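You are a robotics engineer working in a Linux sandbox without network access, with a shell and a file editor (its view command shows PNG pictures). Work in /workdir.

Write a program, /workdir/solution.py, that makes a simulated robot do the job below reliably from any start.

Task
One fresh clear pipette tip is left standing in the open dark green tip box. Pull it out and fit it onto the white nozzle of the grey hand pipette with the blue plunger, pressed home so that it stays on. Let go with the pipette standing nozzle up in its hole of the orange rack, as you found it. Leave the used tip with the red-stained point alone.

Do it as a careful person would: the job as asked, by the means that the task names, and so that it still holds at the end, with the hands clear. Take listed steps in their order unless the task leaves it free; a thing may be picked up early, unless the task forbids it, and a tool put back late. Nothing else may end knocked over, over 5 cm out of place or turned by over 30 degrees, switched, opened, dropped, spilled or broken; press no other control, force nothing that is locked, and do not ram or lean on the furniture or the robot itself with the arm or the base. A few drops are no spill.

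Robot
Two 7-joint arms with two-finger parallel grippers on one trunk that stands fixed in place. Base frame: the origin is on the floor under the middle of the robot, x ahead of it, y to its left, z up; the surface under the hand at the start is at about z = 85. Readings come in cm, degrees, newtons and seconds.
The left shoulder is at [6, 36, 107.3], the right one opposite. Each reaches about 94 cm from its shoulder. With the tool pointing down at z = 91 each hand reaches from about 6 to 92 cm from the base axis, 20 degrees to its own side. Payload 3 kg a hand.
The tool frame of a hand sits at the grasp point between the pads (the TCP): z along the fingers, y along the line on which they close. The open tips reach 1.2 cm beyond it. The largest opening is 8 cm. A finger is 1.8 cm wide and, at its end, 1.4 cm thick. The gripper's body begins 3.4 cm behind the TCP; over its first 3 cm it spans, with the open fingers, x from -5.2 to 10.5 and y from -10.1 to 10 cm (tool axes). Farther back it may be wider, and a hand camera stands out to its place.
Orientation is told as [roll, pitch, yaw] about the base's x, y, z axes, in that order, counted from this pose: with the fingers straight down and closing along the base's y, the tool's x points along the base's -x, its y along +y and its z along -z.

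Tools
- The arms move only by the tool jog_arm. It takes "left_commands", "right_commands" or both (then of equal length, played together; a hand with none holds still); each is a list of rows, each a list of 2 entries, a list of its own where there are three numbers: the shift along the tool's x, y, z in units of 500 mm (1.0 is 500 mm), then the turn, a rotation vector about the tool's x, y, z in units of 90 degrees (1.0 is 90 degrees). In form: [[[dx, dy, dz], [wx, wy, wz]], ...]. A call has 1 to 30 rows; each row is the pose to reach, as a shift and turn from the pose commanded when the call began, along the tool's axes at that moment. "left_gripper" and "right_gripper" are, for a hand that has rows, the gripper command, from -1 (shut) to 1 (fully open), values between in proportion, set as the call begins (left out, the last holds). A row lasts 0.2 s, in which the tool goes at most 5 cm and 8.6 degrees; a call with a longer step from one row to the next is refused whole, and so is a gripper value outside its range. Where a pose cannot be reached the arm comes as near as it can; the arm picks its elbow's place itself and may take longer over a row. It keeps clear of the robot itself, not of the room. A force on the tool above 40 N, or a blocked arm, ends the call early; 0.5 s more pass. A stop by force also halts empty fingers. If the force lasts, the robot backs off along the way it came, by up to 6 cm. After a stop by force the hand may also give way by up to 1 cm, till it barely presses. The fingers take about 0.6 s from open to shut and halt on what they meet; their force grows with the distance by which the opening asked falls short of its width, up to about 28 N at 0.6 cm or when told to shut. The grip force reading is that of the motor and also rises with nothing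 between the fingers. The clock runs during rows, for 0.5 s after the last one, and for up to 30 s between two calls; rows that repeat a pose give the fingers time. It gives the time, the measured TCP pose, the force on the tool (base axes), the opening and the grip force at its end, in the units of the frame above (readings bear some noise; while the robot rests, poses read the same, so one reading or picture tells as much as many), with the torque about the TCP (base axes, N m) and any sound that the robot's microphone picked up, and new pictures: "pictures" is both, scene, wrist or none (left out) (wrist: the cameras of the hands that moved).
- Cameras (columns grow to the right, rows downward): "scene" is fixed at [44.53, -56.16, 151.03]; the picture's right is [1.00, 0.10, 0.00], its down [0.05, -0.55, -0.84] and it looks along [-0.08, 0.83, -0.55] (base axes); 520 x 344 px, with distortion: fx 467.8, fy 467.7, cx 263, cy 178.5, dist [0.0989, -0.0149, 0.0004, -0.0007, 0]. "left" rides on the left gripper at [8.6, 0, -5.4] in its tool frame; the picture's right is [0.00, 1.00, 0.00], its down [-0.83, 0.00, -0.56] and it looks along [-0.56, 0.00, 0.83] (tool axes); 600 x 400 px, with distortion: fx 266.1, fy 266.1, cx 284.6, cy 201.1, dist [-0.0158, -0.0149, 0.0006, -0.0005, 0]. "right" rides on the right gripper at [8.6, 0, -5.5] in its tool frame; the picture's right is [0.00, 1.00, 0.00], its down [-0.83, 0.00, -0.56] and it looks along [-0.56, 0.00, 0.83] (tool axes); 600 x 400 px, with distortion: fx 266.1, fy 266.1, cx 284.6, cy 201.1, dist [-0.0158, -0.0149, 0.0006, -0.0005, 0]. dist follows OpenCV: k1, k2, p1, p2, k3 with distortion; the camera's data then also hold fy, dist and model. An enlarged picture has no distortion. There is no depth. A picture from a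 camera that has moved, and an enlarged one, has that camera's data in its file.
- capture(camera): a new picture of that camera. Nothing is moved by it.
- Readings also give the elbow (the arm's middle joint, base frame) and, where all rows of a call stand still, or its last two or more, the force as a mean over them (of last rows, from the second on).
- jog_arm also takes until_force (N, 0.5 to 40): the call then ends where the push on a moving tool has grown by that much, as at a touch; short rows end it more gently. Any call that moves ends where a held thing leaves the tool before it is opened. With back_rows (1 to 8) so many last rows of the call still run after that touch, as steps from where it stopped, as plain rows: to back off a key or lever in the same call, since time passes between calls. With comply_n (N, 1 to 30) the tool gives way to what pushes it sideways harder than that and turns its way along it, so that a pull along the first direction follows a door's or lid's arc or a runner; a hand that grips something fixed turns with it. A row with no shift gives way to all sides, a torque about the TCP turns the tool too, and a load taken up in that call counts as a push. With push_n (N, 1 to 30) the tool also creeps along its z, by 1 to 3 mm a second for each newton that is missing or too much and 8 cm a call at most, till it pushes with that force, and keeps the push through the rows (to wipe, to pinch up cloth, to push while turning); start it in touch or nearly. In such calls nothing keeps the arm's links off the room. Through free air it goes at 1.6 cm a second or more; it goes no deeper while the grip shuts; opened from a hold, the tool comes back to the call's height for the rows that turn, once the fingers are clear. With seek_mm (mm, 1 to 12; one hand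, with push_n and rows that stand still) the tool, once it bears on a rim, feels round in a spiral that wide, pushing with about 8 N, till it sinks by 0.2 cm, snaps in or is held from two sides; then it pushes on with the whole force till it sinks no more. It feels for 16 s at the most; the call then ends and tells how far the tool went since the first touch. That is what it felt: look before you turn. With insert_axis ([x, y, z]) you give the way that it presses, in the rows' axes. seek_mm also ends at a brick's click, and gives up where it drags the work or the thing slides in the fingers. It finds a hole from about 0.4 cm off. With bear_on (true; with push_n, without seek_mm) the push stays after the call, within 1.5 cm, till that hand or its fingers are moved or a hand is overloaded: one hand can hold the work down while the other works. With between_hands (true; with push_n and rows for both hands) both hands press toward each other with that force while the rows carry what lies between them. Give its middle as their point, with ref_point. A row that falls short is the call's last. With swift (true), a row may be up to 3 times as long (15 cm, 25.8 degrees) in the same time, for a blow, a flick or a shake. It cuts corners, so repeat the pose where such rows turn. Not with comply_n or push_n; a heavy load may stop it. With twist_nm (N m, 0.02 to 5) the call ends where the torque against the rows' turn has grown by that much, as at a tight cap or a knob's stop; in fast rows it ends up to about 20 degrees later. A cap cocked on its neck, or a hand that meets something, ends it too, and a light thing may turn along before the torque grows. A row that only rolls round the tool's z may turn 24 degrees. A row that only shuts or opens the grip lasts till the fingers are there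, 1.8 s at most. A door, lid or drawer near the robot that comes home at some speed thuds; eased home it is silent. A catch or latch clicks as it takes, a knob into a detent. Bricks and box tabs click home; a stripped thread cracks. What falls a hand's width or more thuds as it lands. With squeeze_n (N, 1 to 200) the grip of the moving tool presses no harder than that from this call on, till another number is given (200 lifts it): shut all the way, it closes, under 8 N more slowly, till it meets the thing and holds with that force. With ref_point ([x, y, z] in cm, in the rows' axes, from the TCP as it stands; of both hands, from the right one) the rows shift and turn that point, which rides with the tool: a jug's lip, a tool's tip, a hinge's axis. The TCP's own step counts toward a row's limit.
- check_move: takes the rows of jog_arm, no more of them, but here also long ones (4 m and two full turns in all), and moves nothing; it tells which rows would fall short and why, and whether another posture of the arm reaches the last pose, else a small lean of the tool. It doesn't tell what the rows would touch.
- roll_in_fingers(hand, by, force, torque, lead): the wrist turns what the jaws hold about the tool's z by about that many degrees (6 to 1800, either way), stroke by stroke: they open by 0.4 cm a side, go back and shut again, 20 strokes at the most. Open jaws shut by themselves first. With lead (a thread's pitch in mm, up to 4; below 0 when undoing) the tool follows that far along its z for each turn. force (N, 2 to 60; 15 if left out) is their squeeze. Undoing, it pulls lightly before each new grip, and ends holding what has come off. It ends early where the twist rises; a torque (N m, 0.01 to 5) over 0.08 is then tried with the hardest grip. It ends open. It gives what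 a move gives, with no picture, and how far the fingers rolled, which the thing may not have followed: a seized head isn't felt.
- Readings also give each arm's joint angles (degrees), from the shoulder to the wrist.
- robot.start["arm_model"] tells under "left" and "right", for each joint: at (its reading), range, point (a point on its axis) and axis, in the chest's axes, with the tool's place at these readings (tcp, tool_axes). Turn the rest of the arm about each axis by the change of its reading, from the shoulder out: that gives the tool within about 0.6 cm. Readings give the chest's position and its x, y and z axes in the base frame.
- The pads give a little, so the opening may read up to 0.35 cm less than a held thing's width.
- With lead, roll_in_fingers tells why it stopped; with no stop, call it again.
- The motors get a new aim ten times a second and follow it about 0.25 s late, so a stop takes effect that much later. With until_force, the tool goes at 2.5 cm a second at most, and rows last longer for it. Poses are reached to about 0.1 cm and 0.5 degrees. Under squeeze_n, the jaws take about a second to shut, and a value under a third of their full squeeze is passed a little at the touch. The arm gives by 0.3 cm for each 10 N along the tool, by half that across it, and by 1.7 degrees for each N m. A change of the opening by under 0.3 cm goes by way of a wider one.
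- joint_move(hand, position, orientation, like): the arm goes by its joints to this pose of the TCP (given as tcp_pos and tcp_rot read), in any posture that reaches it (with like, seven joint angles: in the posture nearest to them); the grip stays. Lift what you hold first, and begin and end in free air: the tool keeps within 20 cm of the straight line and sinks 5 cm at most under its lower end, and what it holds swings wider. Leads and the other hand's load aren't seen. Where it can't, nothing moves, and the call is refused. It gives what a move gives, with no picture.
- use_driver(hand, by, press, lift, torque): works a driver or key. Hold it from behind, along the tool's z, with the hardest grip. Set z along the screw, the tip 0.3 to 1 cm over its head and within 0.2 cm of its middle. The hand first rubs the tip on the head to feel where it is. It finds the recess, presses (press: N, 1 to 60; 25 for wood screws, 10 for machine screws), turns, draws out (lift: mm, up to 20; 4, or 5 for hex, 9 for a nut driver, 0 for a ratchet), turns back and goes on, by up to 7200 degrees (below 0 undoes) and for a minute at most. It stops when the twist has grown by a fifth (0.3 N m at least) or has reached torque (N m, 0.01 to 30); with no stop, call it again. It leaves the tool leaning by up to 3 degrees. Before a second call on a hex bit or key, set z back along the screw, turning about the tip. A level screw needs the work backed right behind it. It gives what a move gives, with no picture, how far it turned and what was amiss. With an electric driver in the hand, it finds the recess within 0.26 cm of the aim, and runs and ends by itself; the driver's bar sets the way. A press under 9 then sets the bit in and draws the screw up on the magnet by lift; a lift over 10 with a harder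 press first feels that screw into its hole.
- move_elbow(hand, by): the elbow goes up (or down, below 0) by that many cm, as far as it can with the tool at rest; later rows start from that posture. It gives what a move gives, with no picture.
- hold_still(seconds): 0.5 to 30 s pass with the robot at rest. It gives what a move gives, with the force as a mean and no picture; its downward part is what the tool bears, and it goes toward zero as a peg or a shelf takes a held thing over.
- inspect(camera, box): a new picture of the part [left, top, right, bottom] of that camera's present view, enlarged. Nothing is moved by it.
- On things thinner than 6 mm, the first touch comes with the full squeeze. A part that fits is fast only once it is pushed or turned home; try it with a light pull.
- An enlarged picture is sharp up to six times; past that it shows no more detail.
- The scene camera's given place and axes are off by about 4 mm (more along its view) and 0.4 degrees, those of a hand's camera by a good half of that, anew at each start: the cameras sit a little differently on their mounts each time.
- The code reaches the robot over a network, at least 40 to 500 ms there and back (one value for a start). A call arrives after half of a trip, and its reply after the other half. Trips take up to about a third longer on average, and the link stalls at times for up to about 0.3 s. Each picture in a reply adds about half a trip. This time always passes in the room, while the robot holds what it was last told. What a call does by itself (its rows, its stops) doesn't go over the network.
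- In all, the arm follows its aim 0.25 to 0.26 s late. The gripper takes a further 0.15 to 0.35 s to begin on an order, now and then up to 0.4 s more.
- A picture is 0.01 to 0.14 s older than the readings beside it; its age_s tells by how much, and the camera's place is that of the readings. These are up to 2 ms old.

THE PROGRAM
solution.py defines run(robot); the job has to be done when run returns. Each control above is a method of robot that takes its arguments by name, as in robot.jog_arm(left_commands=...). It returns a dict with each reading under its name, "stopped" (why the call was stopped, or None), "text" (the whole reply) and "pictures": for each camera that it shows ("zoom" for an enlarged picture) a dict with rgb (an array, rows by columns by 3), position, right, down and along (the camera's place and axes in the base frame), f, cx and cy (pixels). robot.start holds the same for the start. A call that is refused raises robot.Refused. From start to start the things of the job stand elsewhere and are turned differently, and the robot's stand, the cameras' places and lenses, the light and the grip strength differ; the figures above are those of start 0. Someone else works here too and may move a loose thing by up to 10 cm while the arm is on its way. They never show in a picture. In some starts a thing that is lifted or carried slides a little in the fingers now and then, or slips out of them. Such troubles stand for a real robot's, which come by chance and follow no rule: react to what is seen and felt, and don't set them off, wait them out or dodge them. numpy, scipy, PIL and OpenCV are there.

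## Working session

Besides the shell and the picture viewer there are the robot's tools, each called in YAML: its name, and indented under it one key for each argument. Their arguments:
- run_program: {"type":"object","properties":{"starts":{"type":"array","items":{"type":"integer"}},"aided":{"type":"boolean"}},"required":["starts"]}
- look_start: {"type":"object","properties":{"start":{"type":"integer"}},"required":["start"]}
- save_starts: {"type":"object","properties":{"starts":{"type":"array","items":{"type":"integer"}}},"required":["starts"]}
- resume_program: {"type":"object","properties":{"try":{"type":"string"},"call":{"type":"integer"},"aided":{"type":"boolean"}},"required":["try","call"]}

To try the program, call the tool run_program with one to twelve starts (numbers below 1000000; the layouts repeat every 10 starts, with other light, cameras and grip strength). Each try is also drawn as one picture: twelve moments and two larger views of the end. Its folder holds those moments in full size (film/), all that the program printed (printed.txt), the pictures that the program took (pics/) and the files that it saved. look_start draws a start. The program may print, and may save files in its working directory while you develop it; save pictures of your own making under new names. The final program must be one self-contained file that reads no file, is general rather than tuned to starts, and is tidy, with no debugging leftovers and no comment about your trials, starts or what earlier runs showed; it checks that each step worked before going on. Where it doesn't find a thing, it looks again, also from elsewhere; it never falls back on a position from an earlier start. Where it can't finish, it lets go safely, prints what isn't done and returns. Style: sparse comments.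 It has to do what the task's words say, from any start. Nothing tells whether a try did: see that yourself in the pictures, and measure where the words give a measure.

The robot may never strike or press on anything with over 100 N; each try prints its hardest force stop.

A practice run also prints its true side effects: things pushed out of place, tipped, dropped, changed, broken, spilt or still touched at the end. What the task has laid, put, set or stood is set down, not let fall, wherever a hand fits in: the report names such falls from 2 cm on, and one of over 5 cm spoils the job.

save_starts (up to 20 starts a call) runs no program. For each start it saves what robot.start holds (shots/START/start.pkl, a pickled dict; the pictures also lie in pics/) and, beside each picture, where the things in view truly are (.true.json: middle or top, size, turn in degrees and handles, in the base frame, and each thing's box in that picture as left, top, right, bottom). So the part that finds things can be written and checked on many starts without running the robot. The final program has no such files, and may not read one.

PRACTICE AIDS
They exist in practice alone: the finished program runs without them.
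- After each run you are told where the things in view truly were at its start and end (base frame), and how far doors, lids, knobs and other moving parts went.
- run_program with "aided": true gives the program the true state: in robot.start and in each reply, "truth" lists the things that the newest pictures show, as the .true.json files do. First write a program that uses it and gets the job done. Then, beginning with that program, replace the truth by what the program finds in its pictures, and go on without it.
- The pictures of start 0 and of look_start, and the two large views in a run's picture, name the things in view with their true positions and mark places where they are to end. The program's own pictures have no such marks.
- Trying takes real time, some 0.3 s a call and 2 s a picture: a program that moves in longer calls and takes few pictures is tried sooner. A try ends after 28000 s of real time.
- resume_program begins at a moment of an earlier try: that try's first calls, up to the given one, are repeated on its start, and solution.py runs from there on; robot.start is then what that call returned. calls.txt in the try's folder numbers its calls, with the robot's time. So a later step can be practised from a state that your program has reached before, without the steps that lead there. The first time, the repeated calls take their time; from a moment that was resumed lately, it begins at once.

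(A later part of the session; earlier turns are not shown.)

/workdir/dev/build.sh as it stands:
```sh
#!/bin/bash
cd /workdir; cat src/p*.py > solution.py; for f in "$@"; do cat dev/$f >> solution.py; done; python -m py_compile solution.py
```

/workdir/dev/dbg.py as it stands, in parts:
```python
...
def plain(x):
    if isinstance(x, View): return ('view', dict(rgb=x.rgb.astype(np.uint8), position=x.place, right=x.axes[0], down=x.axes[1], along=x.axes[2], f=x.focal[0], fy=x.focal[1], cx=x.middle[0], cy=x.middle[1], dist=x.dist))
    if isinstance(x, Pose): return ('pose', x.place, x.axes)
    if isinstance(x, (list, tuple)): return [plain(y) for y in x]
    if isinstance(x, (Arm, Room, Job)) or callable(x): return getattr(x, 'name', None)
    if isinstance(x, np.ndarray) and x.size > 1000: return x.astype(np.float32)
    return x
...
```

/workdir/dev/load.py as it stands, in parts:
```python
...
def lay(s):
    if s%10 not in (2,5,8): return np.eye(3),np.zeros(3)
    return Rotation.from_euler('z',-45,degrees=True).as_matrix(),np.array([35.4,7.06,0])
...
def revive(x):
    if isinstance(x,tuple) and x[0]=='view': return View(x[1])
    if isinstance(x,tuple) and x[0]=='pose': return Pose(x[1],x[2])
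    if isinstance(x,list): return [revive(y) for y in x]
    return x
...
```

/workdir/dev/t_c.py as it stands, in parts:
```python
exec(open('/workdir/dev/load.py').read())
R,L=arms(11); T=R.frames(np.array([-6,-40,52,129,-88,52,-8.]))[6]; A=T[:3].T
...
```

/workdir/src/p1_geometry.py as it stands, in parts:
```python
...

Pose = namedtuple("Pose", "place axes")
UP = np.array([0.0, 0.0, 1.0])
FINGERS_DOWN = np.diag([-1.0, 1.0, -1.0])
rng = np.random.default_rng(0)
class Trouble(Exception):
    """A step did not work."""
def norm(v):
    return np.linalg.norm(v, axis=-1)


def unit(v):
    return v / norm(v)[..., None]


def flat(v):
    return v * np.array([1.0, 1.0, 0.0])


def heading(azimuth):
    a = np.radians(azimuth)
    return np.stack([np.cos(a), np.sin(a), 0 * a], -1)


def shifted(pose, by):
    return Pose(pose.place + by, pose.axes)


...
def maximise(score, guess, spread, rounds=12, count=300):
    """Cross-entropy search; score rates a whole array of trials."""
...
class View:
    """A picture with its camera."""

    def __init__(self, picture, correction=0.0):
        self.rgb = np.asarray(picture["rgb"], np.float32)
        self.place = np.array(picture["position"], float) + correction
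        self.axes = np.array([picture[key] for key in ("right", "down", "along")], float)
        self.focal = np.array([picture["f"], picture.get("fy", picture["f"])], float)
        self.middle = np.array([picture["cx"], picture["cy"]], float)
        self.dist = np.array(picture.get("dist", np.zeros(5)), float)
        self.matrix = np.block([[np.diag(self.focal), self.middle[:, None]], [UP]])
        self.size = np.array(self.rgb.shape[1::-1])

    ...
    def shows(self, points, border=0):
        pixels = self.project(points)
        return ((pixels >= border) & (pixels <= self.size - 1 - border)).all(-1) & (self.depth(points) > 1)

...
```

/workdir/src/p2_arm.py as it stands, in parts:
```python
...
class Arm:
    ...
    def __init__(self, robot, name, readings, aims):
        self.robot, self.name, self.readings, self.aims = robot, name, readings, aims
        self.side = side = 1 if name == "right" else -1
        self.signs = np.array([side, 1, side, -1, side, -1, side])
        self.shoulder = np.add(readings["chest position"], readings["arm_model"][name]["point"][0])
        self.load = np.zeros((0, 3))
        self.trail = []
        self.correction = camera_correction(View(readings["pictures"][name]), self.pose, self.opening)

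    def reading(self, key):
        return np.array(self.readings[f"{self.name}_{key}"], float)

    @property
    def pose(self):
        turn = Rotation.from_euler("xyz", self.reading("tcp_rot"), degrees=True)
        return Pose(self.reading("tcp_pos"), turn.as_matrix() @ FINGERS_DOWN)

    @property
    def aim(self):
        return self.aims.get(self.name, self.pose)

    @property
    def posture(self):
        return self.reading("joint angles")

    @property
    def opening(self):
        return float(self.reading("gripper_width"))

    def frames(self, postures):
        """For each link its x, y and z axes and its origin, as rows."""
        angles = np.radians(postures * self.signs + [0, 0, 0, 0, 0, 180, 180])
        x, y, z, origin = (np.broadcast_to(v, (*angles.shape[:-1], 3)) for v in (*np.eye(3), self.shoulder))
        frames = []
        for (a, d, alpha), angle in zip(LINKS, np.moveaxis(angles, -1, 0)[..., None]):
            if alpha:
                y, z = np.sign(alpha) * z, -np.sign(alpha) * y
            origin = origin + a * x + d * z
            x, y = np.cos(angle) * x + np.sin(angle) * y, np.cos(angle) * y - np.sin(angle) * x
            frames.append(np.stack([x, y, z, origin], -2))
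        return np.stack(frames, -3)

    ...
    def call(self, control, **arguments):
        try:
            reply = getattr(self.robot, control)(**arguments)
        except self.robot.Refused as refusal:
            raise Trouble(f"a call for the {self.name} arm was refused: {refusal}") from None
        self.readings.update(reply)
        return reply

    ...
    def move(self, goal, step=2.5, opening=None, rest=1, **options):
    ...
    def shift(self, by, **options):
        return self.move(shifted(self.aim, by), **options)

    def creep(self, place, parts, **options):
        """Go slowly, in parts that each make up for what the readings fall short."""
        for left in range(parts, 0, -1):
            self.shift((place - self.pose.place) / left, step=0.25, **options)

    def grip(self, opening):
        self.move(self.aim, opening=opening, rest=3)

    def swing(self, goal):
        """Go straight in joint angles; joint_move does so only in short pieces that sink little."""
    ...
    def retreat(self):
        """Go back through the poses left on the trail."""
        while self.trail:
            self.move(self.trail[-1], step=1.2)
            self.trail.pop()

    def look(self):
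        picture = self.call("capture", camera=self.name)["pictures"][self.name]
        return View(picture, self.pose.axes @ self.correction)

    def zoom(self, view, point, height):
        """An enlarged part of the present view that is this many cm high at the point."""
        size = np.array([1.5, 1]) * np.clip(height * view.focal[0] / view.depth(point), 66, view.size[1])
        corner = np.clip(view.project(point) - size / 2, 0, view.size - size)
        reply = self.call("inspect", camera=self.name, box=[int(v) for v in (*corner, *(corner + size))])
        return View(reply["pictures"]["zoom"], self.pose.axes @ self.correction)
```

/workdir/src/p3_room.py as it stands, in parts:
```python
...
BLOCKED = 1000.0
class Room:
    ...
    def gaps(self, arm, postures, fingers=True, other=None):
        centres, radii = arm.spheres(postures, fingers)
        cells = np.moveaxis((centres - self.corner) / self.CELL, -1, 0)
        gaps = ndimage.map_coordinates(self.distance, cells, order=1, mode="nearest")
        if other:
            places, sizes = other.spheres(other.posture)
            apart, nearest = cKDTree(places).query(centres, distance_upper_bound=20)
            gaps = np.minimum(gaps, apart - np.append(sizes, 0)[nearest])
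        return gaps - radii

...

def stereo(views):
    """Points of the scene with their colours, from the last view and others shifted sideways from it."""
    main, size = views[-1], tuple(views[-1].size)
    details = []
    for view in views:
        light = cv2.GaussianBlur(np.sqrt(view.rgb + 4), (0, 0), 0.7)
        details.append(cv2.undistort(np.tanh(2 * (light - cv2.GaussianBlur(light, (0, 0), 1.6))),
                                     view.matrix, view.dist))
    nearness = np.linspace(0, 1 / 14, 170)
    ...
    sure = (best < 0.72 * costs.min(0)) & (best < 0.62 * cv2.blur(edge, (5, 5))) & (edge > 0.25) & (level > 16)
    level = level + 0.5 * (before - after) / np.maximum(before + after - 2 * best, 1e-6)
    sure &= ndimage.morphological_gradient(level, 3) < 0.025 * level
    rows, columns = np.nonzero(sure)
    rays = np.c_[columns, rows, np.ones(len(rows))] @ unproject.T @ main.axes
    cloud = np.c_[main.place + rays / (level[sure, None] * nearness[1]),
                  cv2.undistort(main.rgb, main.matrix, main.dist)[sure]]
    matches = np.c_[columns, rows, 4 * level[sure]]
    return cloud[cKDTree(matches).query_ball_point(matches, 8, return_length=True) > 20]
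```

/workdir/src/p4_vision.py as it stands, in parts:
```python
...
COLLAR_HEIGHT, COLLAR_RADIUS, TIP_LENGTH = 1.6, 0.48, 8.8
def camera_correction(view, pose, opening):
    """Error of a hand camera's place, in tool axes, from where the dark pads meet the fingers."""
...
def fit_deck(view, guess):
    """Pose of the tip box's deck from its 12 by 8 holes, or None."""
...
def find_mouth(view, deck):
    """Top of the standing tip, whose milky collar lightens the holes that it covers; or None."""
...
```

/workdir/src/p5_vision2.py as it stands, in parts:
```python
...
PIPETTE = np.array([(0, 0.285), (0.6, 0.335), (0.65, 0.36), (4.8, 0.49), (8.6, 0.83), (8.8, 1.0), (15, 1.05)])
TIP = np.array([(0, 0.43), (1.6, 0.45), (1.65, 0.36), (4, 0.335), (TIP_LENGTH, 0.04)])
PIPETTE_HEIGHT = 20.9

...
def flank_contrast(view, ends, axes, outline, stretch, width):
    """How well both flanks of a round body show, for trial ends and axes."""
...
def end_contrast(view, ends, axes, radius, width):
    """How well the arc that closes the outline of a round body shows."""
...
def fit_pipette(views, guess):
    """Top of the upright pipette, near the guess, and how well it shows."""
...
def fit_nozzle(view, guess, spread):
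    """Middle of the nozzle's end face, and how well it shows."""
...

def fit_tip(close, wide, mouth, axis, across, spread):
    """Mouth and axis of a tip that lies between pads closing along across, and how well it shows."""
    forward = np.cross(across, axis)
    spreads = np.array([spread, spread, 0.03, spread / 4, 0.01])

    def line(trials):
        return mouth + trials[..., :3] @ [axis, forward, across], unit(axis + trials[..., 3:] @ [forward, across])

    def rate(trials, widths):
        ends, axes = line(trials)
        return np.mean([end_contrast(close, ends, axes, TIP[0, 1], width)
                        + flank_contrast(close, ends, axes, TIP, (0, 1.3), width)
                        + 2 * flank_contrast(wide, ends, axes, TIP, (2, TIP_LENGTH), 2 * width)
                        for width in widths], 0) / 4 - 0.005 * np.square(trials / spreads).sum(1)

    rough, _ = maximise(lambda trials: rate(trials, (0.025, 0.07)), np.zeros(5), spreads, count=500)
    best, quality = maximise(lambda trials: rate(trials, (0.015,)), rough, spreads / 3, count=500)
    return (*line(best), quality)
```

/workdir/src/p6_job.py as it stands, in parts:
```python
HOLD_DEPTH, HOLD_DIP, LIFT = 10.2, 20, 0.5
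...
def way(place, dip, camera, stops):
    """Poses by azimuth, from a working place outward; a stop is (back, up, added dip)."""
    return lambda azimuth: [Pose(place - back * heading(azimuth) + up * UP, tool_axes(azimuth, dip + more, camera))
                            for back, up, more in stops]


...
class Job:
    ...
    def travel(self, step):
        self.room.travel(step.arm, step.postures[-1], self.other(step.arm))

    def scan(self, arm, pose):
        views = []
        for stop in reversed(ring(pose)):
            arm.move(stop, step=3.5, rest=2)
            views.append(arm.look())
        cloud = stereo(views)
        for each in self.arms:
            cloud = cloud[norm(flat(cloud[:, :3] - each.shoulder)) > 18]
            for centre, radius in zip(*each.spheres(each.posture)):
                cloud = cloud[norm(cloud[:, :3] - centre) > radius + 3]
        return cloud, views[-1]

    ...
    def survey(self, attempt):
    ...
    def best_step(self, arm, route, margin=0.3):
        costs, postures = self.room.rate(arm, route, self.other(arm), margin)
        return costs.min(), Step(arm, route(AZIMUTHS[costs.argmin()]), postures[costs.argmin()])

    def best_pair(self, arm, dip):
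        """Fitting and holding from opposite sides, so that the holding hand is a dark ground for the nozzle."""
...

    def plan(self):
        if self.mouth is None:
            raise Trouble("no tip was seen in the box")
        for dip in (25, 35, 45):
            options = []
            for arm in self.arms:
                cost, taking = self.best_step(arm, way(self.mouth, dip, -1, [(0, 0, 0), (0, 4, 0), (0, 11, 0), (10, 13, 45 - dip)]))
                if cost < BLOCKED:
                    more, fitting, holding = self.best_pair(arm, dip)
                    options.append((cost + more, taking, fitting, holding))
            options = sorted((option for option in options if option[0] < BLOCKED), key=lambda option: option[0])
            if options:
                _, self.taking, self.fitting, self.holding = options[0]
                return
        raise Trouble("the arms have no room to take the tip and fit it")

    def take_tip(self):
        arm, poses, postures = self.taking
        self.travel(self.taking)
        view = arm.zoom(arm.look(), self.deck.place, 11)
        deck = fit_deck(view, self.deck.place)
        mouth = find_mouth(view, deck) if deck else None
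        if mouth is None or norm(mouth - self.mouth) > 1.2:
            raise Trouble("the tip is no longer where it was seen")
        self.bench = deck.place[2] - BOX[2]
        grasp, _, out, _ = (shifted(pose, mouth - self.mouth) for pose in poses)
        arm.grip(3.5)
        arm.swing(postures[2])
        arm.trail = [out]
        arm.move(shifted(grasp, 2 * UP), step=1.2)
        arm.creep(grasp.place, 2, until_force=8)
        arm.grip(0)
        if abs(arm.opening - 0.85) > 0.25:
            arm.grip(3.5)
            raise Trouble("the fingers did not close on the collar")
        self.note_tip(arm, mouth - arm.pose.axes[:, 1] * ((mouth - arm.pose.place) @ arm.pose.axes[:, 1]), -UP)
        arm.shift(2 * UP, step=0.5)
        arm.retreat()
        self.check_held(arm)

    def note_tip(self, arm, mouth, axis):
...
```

```bash
cd /workdir; python - <<'E'
import re
def sub(f,a,b):
    s=open(f).read(); assert s.count(a)==1,(f,a,s.count(a)); open(f,'w').write(s.replace(a,b))
f='src/p1_geometry.py'
sub(f,'''    def __init__(self, picture, correction=0.0):
        self.rgb = np.asarray(picture["rgb"], np.float32)
        self.place = np.array(picture["position"], float) + correction
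''','''    def __init__(self, picture):
        self.rgb = np.asarray(picture["rgb"], np.float32)
        self.place = np.array(picture["position"], float)
''')
f='src/p2_arm.py'
sub(f,'''        self.correction = camera_correction(View(readings["pictures"][name]), self.pose, self.opening)
''','''        self.home = None
        view = View(readings["pictures"][name])
        self.mount = (view.place - self.pose.place) @ self.pose.axes + camera_correction(view, self.pose, self.opening)
''')
sub(f,'''    def look(self):
        picture = self.call("capture", camera=self.name)["pictures"][self.name]
        return View(picture, self.pose.axes @ self.correction)
''','''    def view(self, picture):
        return View({**picture, "position": self.pose.place + self.pose.axes @ self.mount})

    def look(self):
        self.call("hold_still", seconds=0.5)
        return self.view(self.call("capture", camera=self.name)["pictures"][self.name])
''')
sub(f,'''        return View(reply["pictures"]["zoom"], self.pose.axes @ self.correction)''','''        return self.view(reply["pictures"]["zoom"])''')
sub(f,'''        self.shoulder = np.add(readings["chest position"], readings["arm_model"][name]["point"][0])''','''        self.chest = np.array(readings["chest position"], float)
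        self.shoulder = self.chest + readings["arm_model"][name]["point"][0]''')
sub(f,'''    def creep(self, place, parts, **options):
        """Go slowly, in parts that each make up for what the readings fall short."""
        for left in range(parts, 0, -1):
            self.shift((place - self.pose.place) / left, step=0.25, **options)
''','''    def creep(self, place, **options):
        """Go slowly, making up for half of what the readings fall short."""
        for left in (2, 1):
            self.shift((place - (self.pose.place + self.aim.place) / 2) / left, step=0.25, **options)
''')
f='src/p3_room.py'
sub(f,'''        if other:
''','''        mast = norm(flat(centres - arm.chest)) - 8
        unseen_above = arm.chest[2] + 62 - centres[..., 2]
        gaps = np.minimum(gaps, np.minimum(mast, unseen_above))
        if other:
''')
sub(f,'''    return cloud[cKDTree(matches).query_ball_point(matches, 8, return_length=True) > 20]
''','''    cloud = cloud[crowded(matches, 8, 20)]
    return cloud[crowded(cloud[:, :3], 4, 40)]
''')
sub(f,'''def stereo(views):''','''def crowded(points, radius, count):
    return cKDTree(points).query(points, [count + 1], distance_upper_bound=radius)[0][:, 0] < radius


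def stereo(views):''')
f='src/p5_vision2.py'
s=open(f).read()
s=s[:s.index('def fit_tip')]+'''def fit_tip(close, wide, guess, across, spread):
    """Line of a tip that lies between pads closing along across, and how well it shows."""
    forward = np.cross(across, guess.axis)
    spreads = np.array([spread, spread, 0.04, spread / 3, 0.015])

    def lines(trials):
        return Line(guess.mouth + trials[..., :3] @ [guess.axis, forward, across],
                    unit(guess.axis + trials[..., 3:] @ [forward, across]))

    def rate(trials, widths):
        ends, axes = lines(trials)
        return np.mean([sum(end_contrast(close, ends + along * axes, side * axes, radius, width)
                            for along, radius, side in TIP_RIMS)
                        + flank_contrast(close, ends, axes, TIP, (0.1, 1.55), width)
                        + flank_contrast(close, ends, axes, FILTER, FILTER[:, 0], width)
                        + 3 * flank_contrast(wide, ends, axes, TIP, (3, TIP_LENGTH), width + 0.02)
                        + end_contrast(wide, ends + TIP_LENGTH * axes, -axes, 0.03, width + 0.03)
                        for width in widths], 0) / 10 - 0.005 * np.square(trials / spreads).sum(1)

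    rough, _ = maximise(lambda trials: rate(trials, (0.03, 0.08)), np.zeros(5), spreads, count=500)
    best, quality = maximise(lambda trials: rate(trials, (0.018,)), rough, spreads / 3, count=500)
    return lines(best), quality

'''
s=s.replace('''TIP = np.array([(0, 0.43), (1.6, 0.45), (1.65, 0.36), (4, 0.335), (TIP_LENGTH, 0.04)])
''','''TIP = np.array([(0, 0.43), (1.6, 0.45), (1.65, 0.36), (4, 0.335), (TIP_LENGTH, 0.05)])
FILTER = np.array([(2.13, 0.28), (2.7, 0.28)])
# Rims of the collar and the filter as (distance from the mouth, radius, side on which the body lies).
TIP_RIMS = [(0.05, 0.43, 1), (1.6, 0.44, -1), (*FILTER[0], 1), (*FILTER[1], -1)]
''')
open(f,'w').write(s)
sub('src/p1_geometry.py','''Pose = namedtuple("Pose", "place axes")
''','''Pose = namedtuple("Pose", "place axes")
Line = namedtuple("Line", "mouth axis")  # of a tip; the axis runs toward its point
''')
E
cat > dev/t_d.py <<'E'
__name__='x'
exec(open('/workdir/dev/t_b.py').read())
ims=[]
for s,a,r,t,err in D:
    close,wide,m,ax,ac,_=a; fw=np.cross(ac,ax)
    if fw@(m-close.place)<0: fw=-fw
    e=err@lay(s)[0]; m0=m+fw*(e@heading(80))-e[2]*UP+ac*((r[0]-m)@ac)
    o=''
    for k in range(3):
        g=Line(m0+rng.normal(0,.2)*fw+rng.normal(0,.2)*ax,unit(ax+rng.normal(0,.07)*fw))
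        L,q=fit_tip(wide,wide,g,ac,.3); o+=f' | f{(L.mouth-m0)@fw:+.2f} a{(L.mouth-m0)@ax:+.2f} t{np.degrees(L.axis@fw):+.1f} q{q:.2f}'
    print(s,o,t['fresh'][1])
E
python dev/t_d.py
```

```text
1  | f+0.01 a+0.06 t-7.9 q1.45 | f+0.01 a+0.06 t-8.0 q1.45 | f+0.01 a+0.06 t-7.9 q1.43 1
1  | f-0.01 a+0.08 t-9.1 q1.41 | f+0.11 a-0.03 t-2.9 q1.51 | f+0.18 a-0.12 t+1.1 q1.54 1
6  | f-0.30 a+0.04 t+2.5 q1.61 | f-0.30 a+0.03 t+2.5 q1.61 | f-0.30 a+0.03 t+2.5 q1.62 4
6  | f+0.22 a-0.07 t-4.7 q1.64 | f+0.22 a-0.06 t-5.0 q1.60 | f+0.23 a-0.07 t-4.8 q1.62 4
7  | f+0.01 a+0.19 t-4.3 q1.32 | f+0.01 a+0.19 t-4.2 q1.32 | f+0.03 a+0.18 t-4.5 q1.33 2
7  | f-0.05 a+0.20 t-4.8 q1.37 | f-0.03 a+0.19 t-5.0 q1.37 | f-0.05 a+0.20 t-4.7 q1.36 1
8  | f+0.13 a+0.12 t+1.1 q1.47 | f+0.14 a+0.12 t+1.1 q1.47 | f+0.13 a+0.12 t+1.1 q1.47 1
8  | f+0.10 a+0.09 t+1.2 q1.51 | f+0.10 a+0.09 t+1.2 q1.51 | f+0.09 a+0.10 t+1.3 q1.51 1
9  | f-0.10 a+0.18 t+1.1 q1.55 | f-0.10 a+0.18 t+1.2 q1.55 | f-0.10 a+0.18 t+1.1 q1.56 0
9  | f-0.04 a+0.12 t+0.8 q1.49 | f-0.05 a+0.12 t+0.9 q1.50 | f-0.05 a+0.12 t+0.9 q1.50 0
10  | f-0.06 a+0.17 t+0.7 q1.27 | f-0.06 a+0.17 t+0.7 q1.26 | f-0.24 a+0.35 t-5.7 q1.18 2
10  | f-0.20 a+0.32 t-6.1 q1.20 | f-0.20 a+0.32 t-6.1 q1.20 | f-0.20 a+0.32 t-6.1 q1.21 2
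12  | f-0.32 a+0.04 t+4.4 q1.49 | f-0.33 a+0.04 t+4.4 q1.48 | f-0.33 a+0.05 t+4.5 q1.48 0
12  | f+0.02 a-0.04 t+1.0 q1.49 | f+0.03 a-0.04 t+0.9 q1.49 | f+0.03 a-0.05 t+0.9 q1.49 0
13  | f-0.04 a+0.12 t-0.7 q1.27 | f-0.05 a+0.12 t-0.7 q1.27 | f-0.05 a+0.12 t-0.6 q1.27 3
13  | f-0.02 a+0.08 t-1.2 q1.27 | f-0.02 a+0.08 t-1.1 q1.27 | f-0.03 a+0.08 t-1.1 q1.26 3
```

```bash
cd /workdir; python - <<'E'
def sub(f,a,b):
    s=open(f).read(); assert s.count(a)==1,(f,a,s.count(a)); open(f,'w').write(s.replace(a,b))
f='src/p2_arm.py'
sub(f,'''        self.load = np.zeros((0, 3))
''','''        self.load = np.zeros((0, 3))  # points along the held tip, in tool axes
''')
sub(f,'''    def frames(self, postures):''','''    @property
    def tip(self):
        points = self.pose.place + self.load @ self.pose.axes.T
        return Line(points[0], unit(points[-1] - points[0]))

    @tip.setter
    def tip(self, line):
        points = line.mouth + np.outer(np.linspace(0, TIP_LENGTH, 6), line.axis) if line else np.zeros((0, 3))
        self.load = (points - self.pose.place) @ self.pose.axes

    @property
    def has_tip(self):
        return len(self.load) > 0 and 0.3 < self.opening < 1.2

    def pose_for(self, line):
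        """The pose that lays the held tip on a line with the least turn."""
        turn = Rotation.align_vectors([line.axis], [self.tip.axis])[0].as_matrix()
        return Pose(line.mouth + turn @ (self.pose.place - self.tip.mouth), turn @ self.pose.axes)

    def frames(self, postures):''')
f='src/p5_vision2.py'
sub(f,'(3, TIP_LENGTH), width + 0.02)','(4.5, TIP_LENGTH), width)')
sub(f,'0.03, width + 0.03)','0.03, width + 0.01)')
f='src/p6_job.py'
s=open(f).read()
s=s[:s.index('    def plan(self):')]+'''    def plan(self):
        if self.mouth is None:
            raise Trouble("no tip was seen in the box")
        for dip in (25, 35, 45):
            options = []
            for arm in self.arms:
                cost, taking = self.best_step(arm, way(self.mouth, dip, -1, [(0.4, 0, 0), (0.4, 4, 0), (0.4, 11, 0), (10, 13, 45 - dip)]))
                if cost < BLOCKED:
                    more, fitting, holding = self.best_pair(arm, dip)
                    options.append((cost + more, taking, fitting, holding))
            options = sorted((option for option in options if option[0] < BLOCKED), key=lambda option: option[0])
            if options:
                _, self.taking, self.fitting, self.holding = options[0]
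                return
        raise Trouble("the arms have no room to take the tip and fit it")

    def take_tip(self):
        arm, poses, postures = self.taking
        self.travel(self.taking)
        view = arm.zoom(arm.look(), self.deck.place, 11)
        deck = fit_deck(view, self.deck.place)
        mouth = find_mouth(view, deck) if deck else None
        if mouth is None or norm(mouth - self.mouth) > 1.2:
            raise Trouble("the tip is no longer where it was seen")
        grasp, _, out, _ = (shifted(pose, mouth - self.mouth) for pose in poses)
        arm.grip(3.5)
        arm.swing(postures[2])
        arm.trail = [out]
        arm.move(shifted(grasp, 2 * UP), step=1.2)
        arm.creep(grasp.place, until_force=8)
        arm.grip(0)
        if abs(arm.opening - 0.85) > 0.25:
            arm.grip(3.5)
            raise Trouble("the fingers did not close on the collar")
        arm.tip = Line(mouth, -UP)
        arm.load[:, 1] = 0  # the pads have centred it
        arm.shift(2 * UP, step=0.5)
        arm.retreat()
        self.check_held(arm)

    def check_held(self, arm):
        if not arm.has_tip:
            raise Trouble("the tip slipped out of the fingers")

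    def hold_pipette(self):
        arm, (grasp, near, far), _ = self.holding
        self.travel(self.holding)
        arm.trail = [far]
        views = [arm.look()]
        arm.move(near, step=1.2, opening=6)
        views.append(arm.look())
        top, quality = fit_pipette(views, self.nozzle)
        if quality < 0.8 or norm(top - self.nozzle) > 1.5:
            raise Trouble("the pipette is no longer where it was seen")
        grasp, near = (shifted(pose, top - self.nozzle) for pose in (grasp, near))
        arm.trail.append(near)
        arm.move(shifted(grasp, 0.3 * (near.place - grasp.place)), step=0.8)
        arm.creep(grasp.place)
        arm.grip(0)
        if abs(arm.opening - 2) > 0.35:
            arm.grip(6)
            raise Trouble("the fingers did not close on the barrel")
        self.standing = arm.aim
        arm.shift(LIFT * UP, step=0.25)
        self.nozzle = top + LIFT * UP

    def push(self):
        """Force between tip and nozzle, as both wrists feel it."""
        return (self.fitting.arm.reading("force")[2] - self.holding.arm.reading("force")[2]) / 2

    def line_up(self, arm, offset):
        for gap, spread in ((1.9, 0.3), (1.4, 0.15)):
            self.check_held(arm)
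            arm.move(arm.pose_for(Line(self.nozzle + offset + gap * UP, UP)), step=0.3)
            view = arm.look()
            cone = arm.zoom(view, arm.tip.mouth + 7 * UP, 6)
            close = arm.zoom(view, arm.tip.mouth, gap + 3.6)
            self.nozzle, quality = fit_nozzle(close, self.nozzle, spread)
            fit_tip(close, cone, arm.tip, arm.pose.axes[:, 1], spread)

    def press(self, arm, target):
        """Creep down until the tip bears on something; tells whether it snapped home."""
        snapped = False
        for _ in range(40):
            self.check_held(arm)
            error = target - arm.tip.mouth
            depth = error[2]
            if depth > 1.8 or self.push() > (9 if snapped else np.interp(depth, [-0.5, 0.3], [4, 13])):
                break
            steer = 0.4 * flat(error) if depth < -0.1 else 0
            snapped |= "snap" in arm.shift(steer - 0.15 * UP, step=0.08, rest=3)["text"]
        return snapped

    def ease_to(self, arm, push):
        """Move along the nozzle, by 1 cm at most, until the push passes this value."""
        side = np.sign(self.push() - push)
        for _ in range(14):
            arm.shift(0.07 * side * UP, rest=4)
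            if (self.push() - push) * side < 0:
                return True
        return False

    def press_tip(self):
        arm, (_, back, above, far), _ = self.fitting
        holder = self.holding.arm
        forward = unit(flat(above.place - back.place))
        arm.trail = [far]
        arm.move(Pose(self.nozzle + 3 * UP, above.axes), step=1.5)
        arm.trail.append(arm.aim)
        for ahead in (0, 0, 0.25, -0.25, 0.5, -0.5):
            self.line_up(arm, ahead * forward)
            if self.press(arm, self.nozzle + ahead * forward) and self.ease_to(arm, -1.5) and self.ease_to(arm, 8):
                break
            arm.shift((self.nozzle[2] + 1.9 - arm.tip.mouth[2]) * UP, step=0.2)
        else:
            raise Trouble("the tip did not snap onto the nozzle")
        self.ease_to(arm, 1.5)
        arm.grip(5)
        arm.tip = None
        arm.trail.pop()
        arm.shift(-2 * forward, step=0.7)
        holder.move(self.standing, step=0.1)
        holder.grip(6)
        holder.retreat()
        view = arm.look()
        fitted = Line(self.nozzle - 1.2 * UP, UP)
        fit_tip(arm.zoom(view, fitted.mouth + UP, 5), arm.zoom(view, fitted.mouth + 7 * UP, 6), fitted, arm.pose.axes[:, 1], 0.3)
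        arm.retreat()


def run(robot):
    job = Job(robot)
    job.survey(0)
    job.plan()
    job.take_tip()
    job.travel(job.fitting)
    job.check_held(job.fitting.arm)
    job.hold_pipette()
    job.press_tip()
'''
s=s.replace("arm.move(stop, step=3.5, rest=2)","arm.move(stop, step=3.5)")
open(f,'w').write(s)
f='dev/dbg.py'
sub(f,"    if isinstance(x, Pose): return ('pose'","    if isinstance(x, Line): return ('line', x.mouth, x.axis)\n    if isinstance(x, Pose): return ('pose'")
sub(f,"            else:\n","            elif name != 'hold_still' or 'heard' in r['text']:\n")
sub('dev/load.py',"    if isinstance(x,list): return [revive","    if isinstance(x,tuple) and x[0]=='line': return Line(x[1],x[2])\n    if isinstance(x,list): return [revive")
E
cat > dev/ed.py <<'E'
def sub(f,a,b):
    f='/workdir/'+f; s=open(f).read(); assert s.count(a)==1,(f,a,s.count(a)); open(f,'w').write(s.replace(a,b))
E
bash dev/build.sh dbg.py
```

```text
(no output)
```

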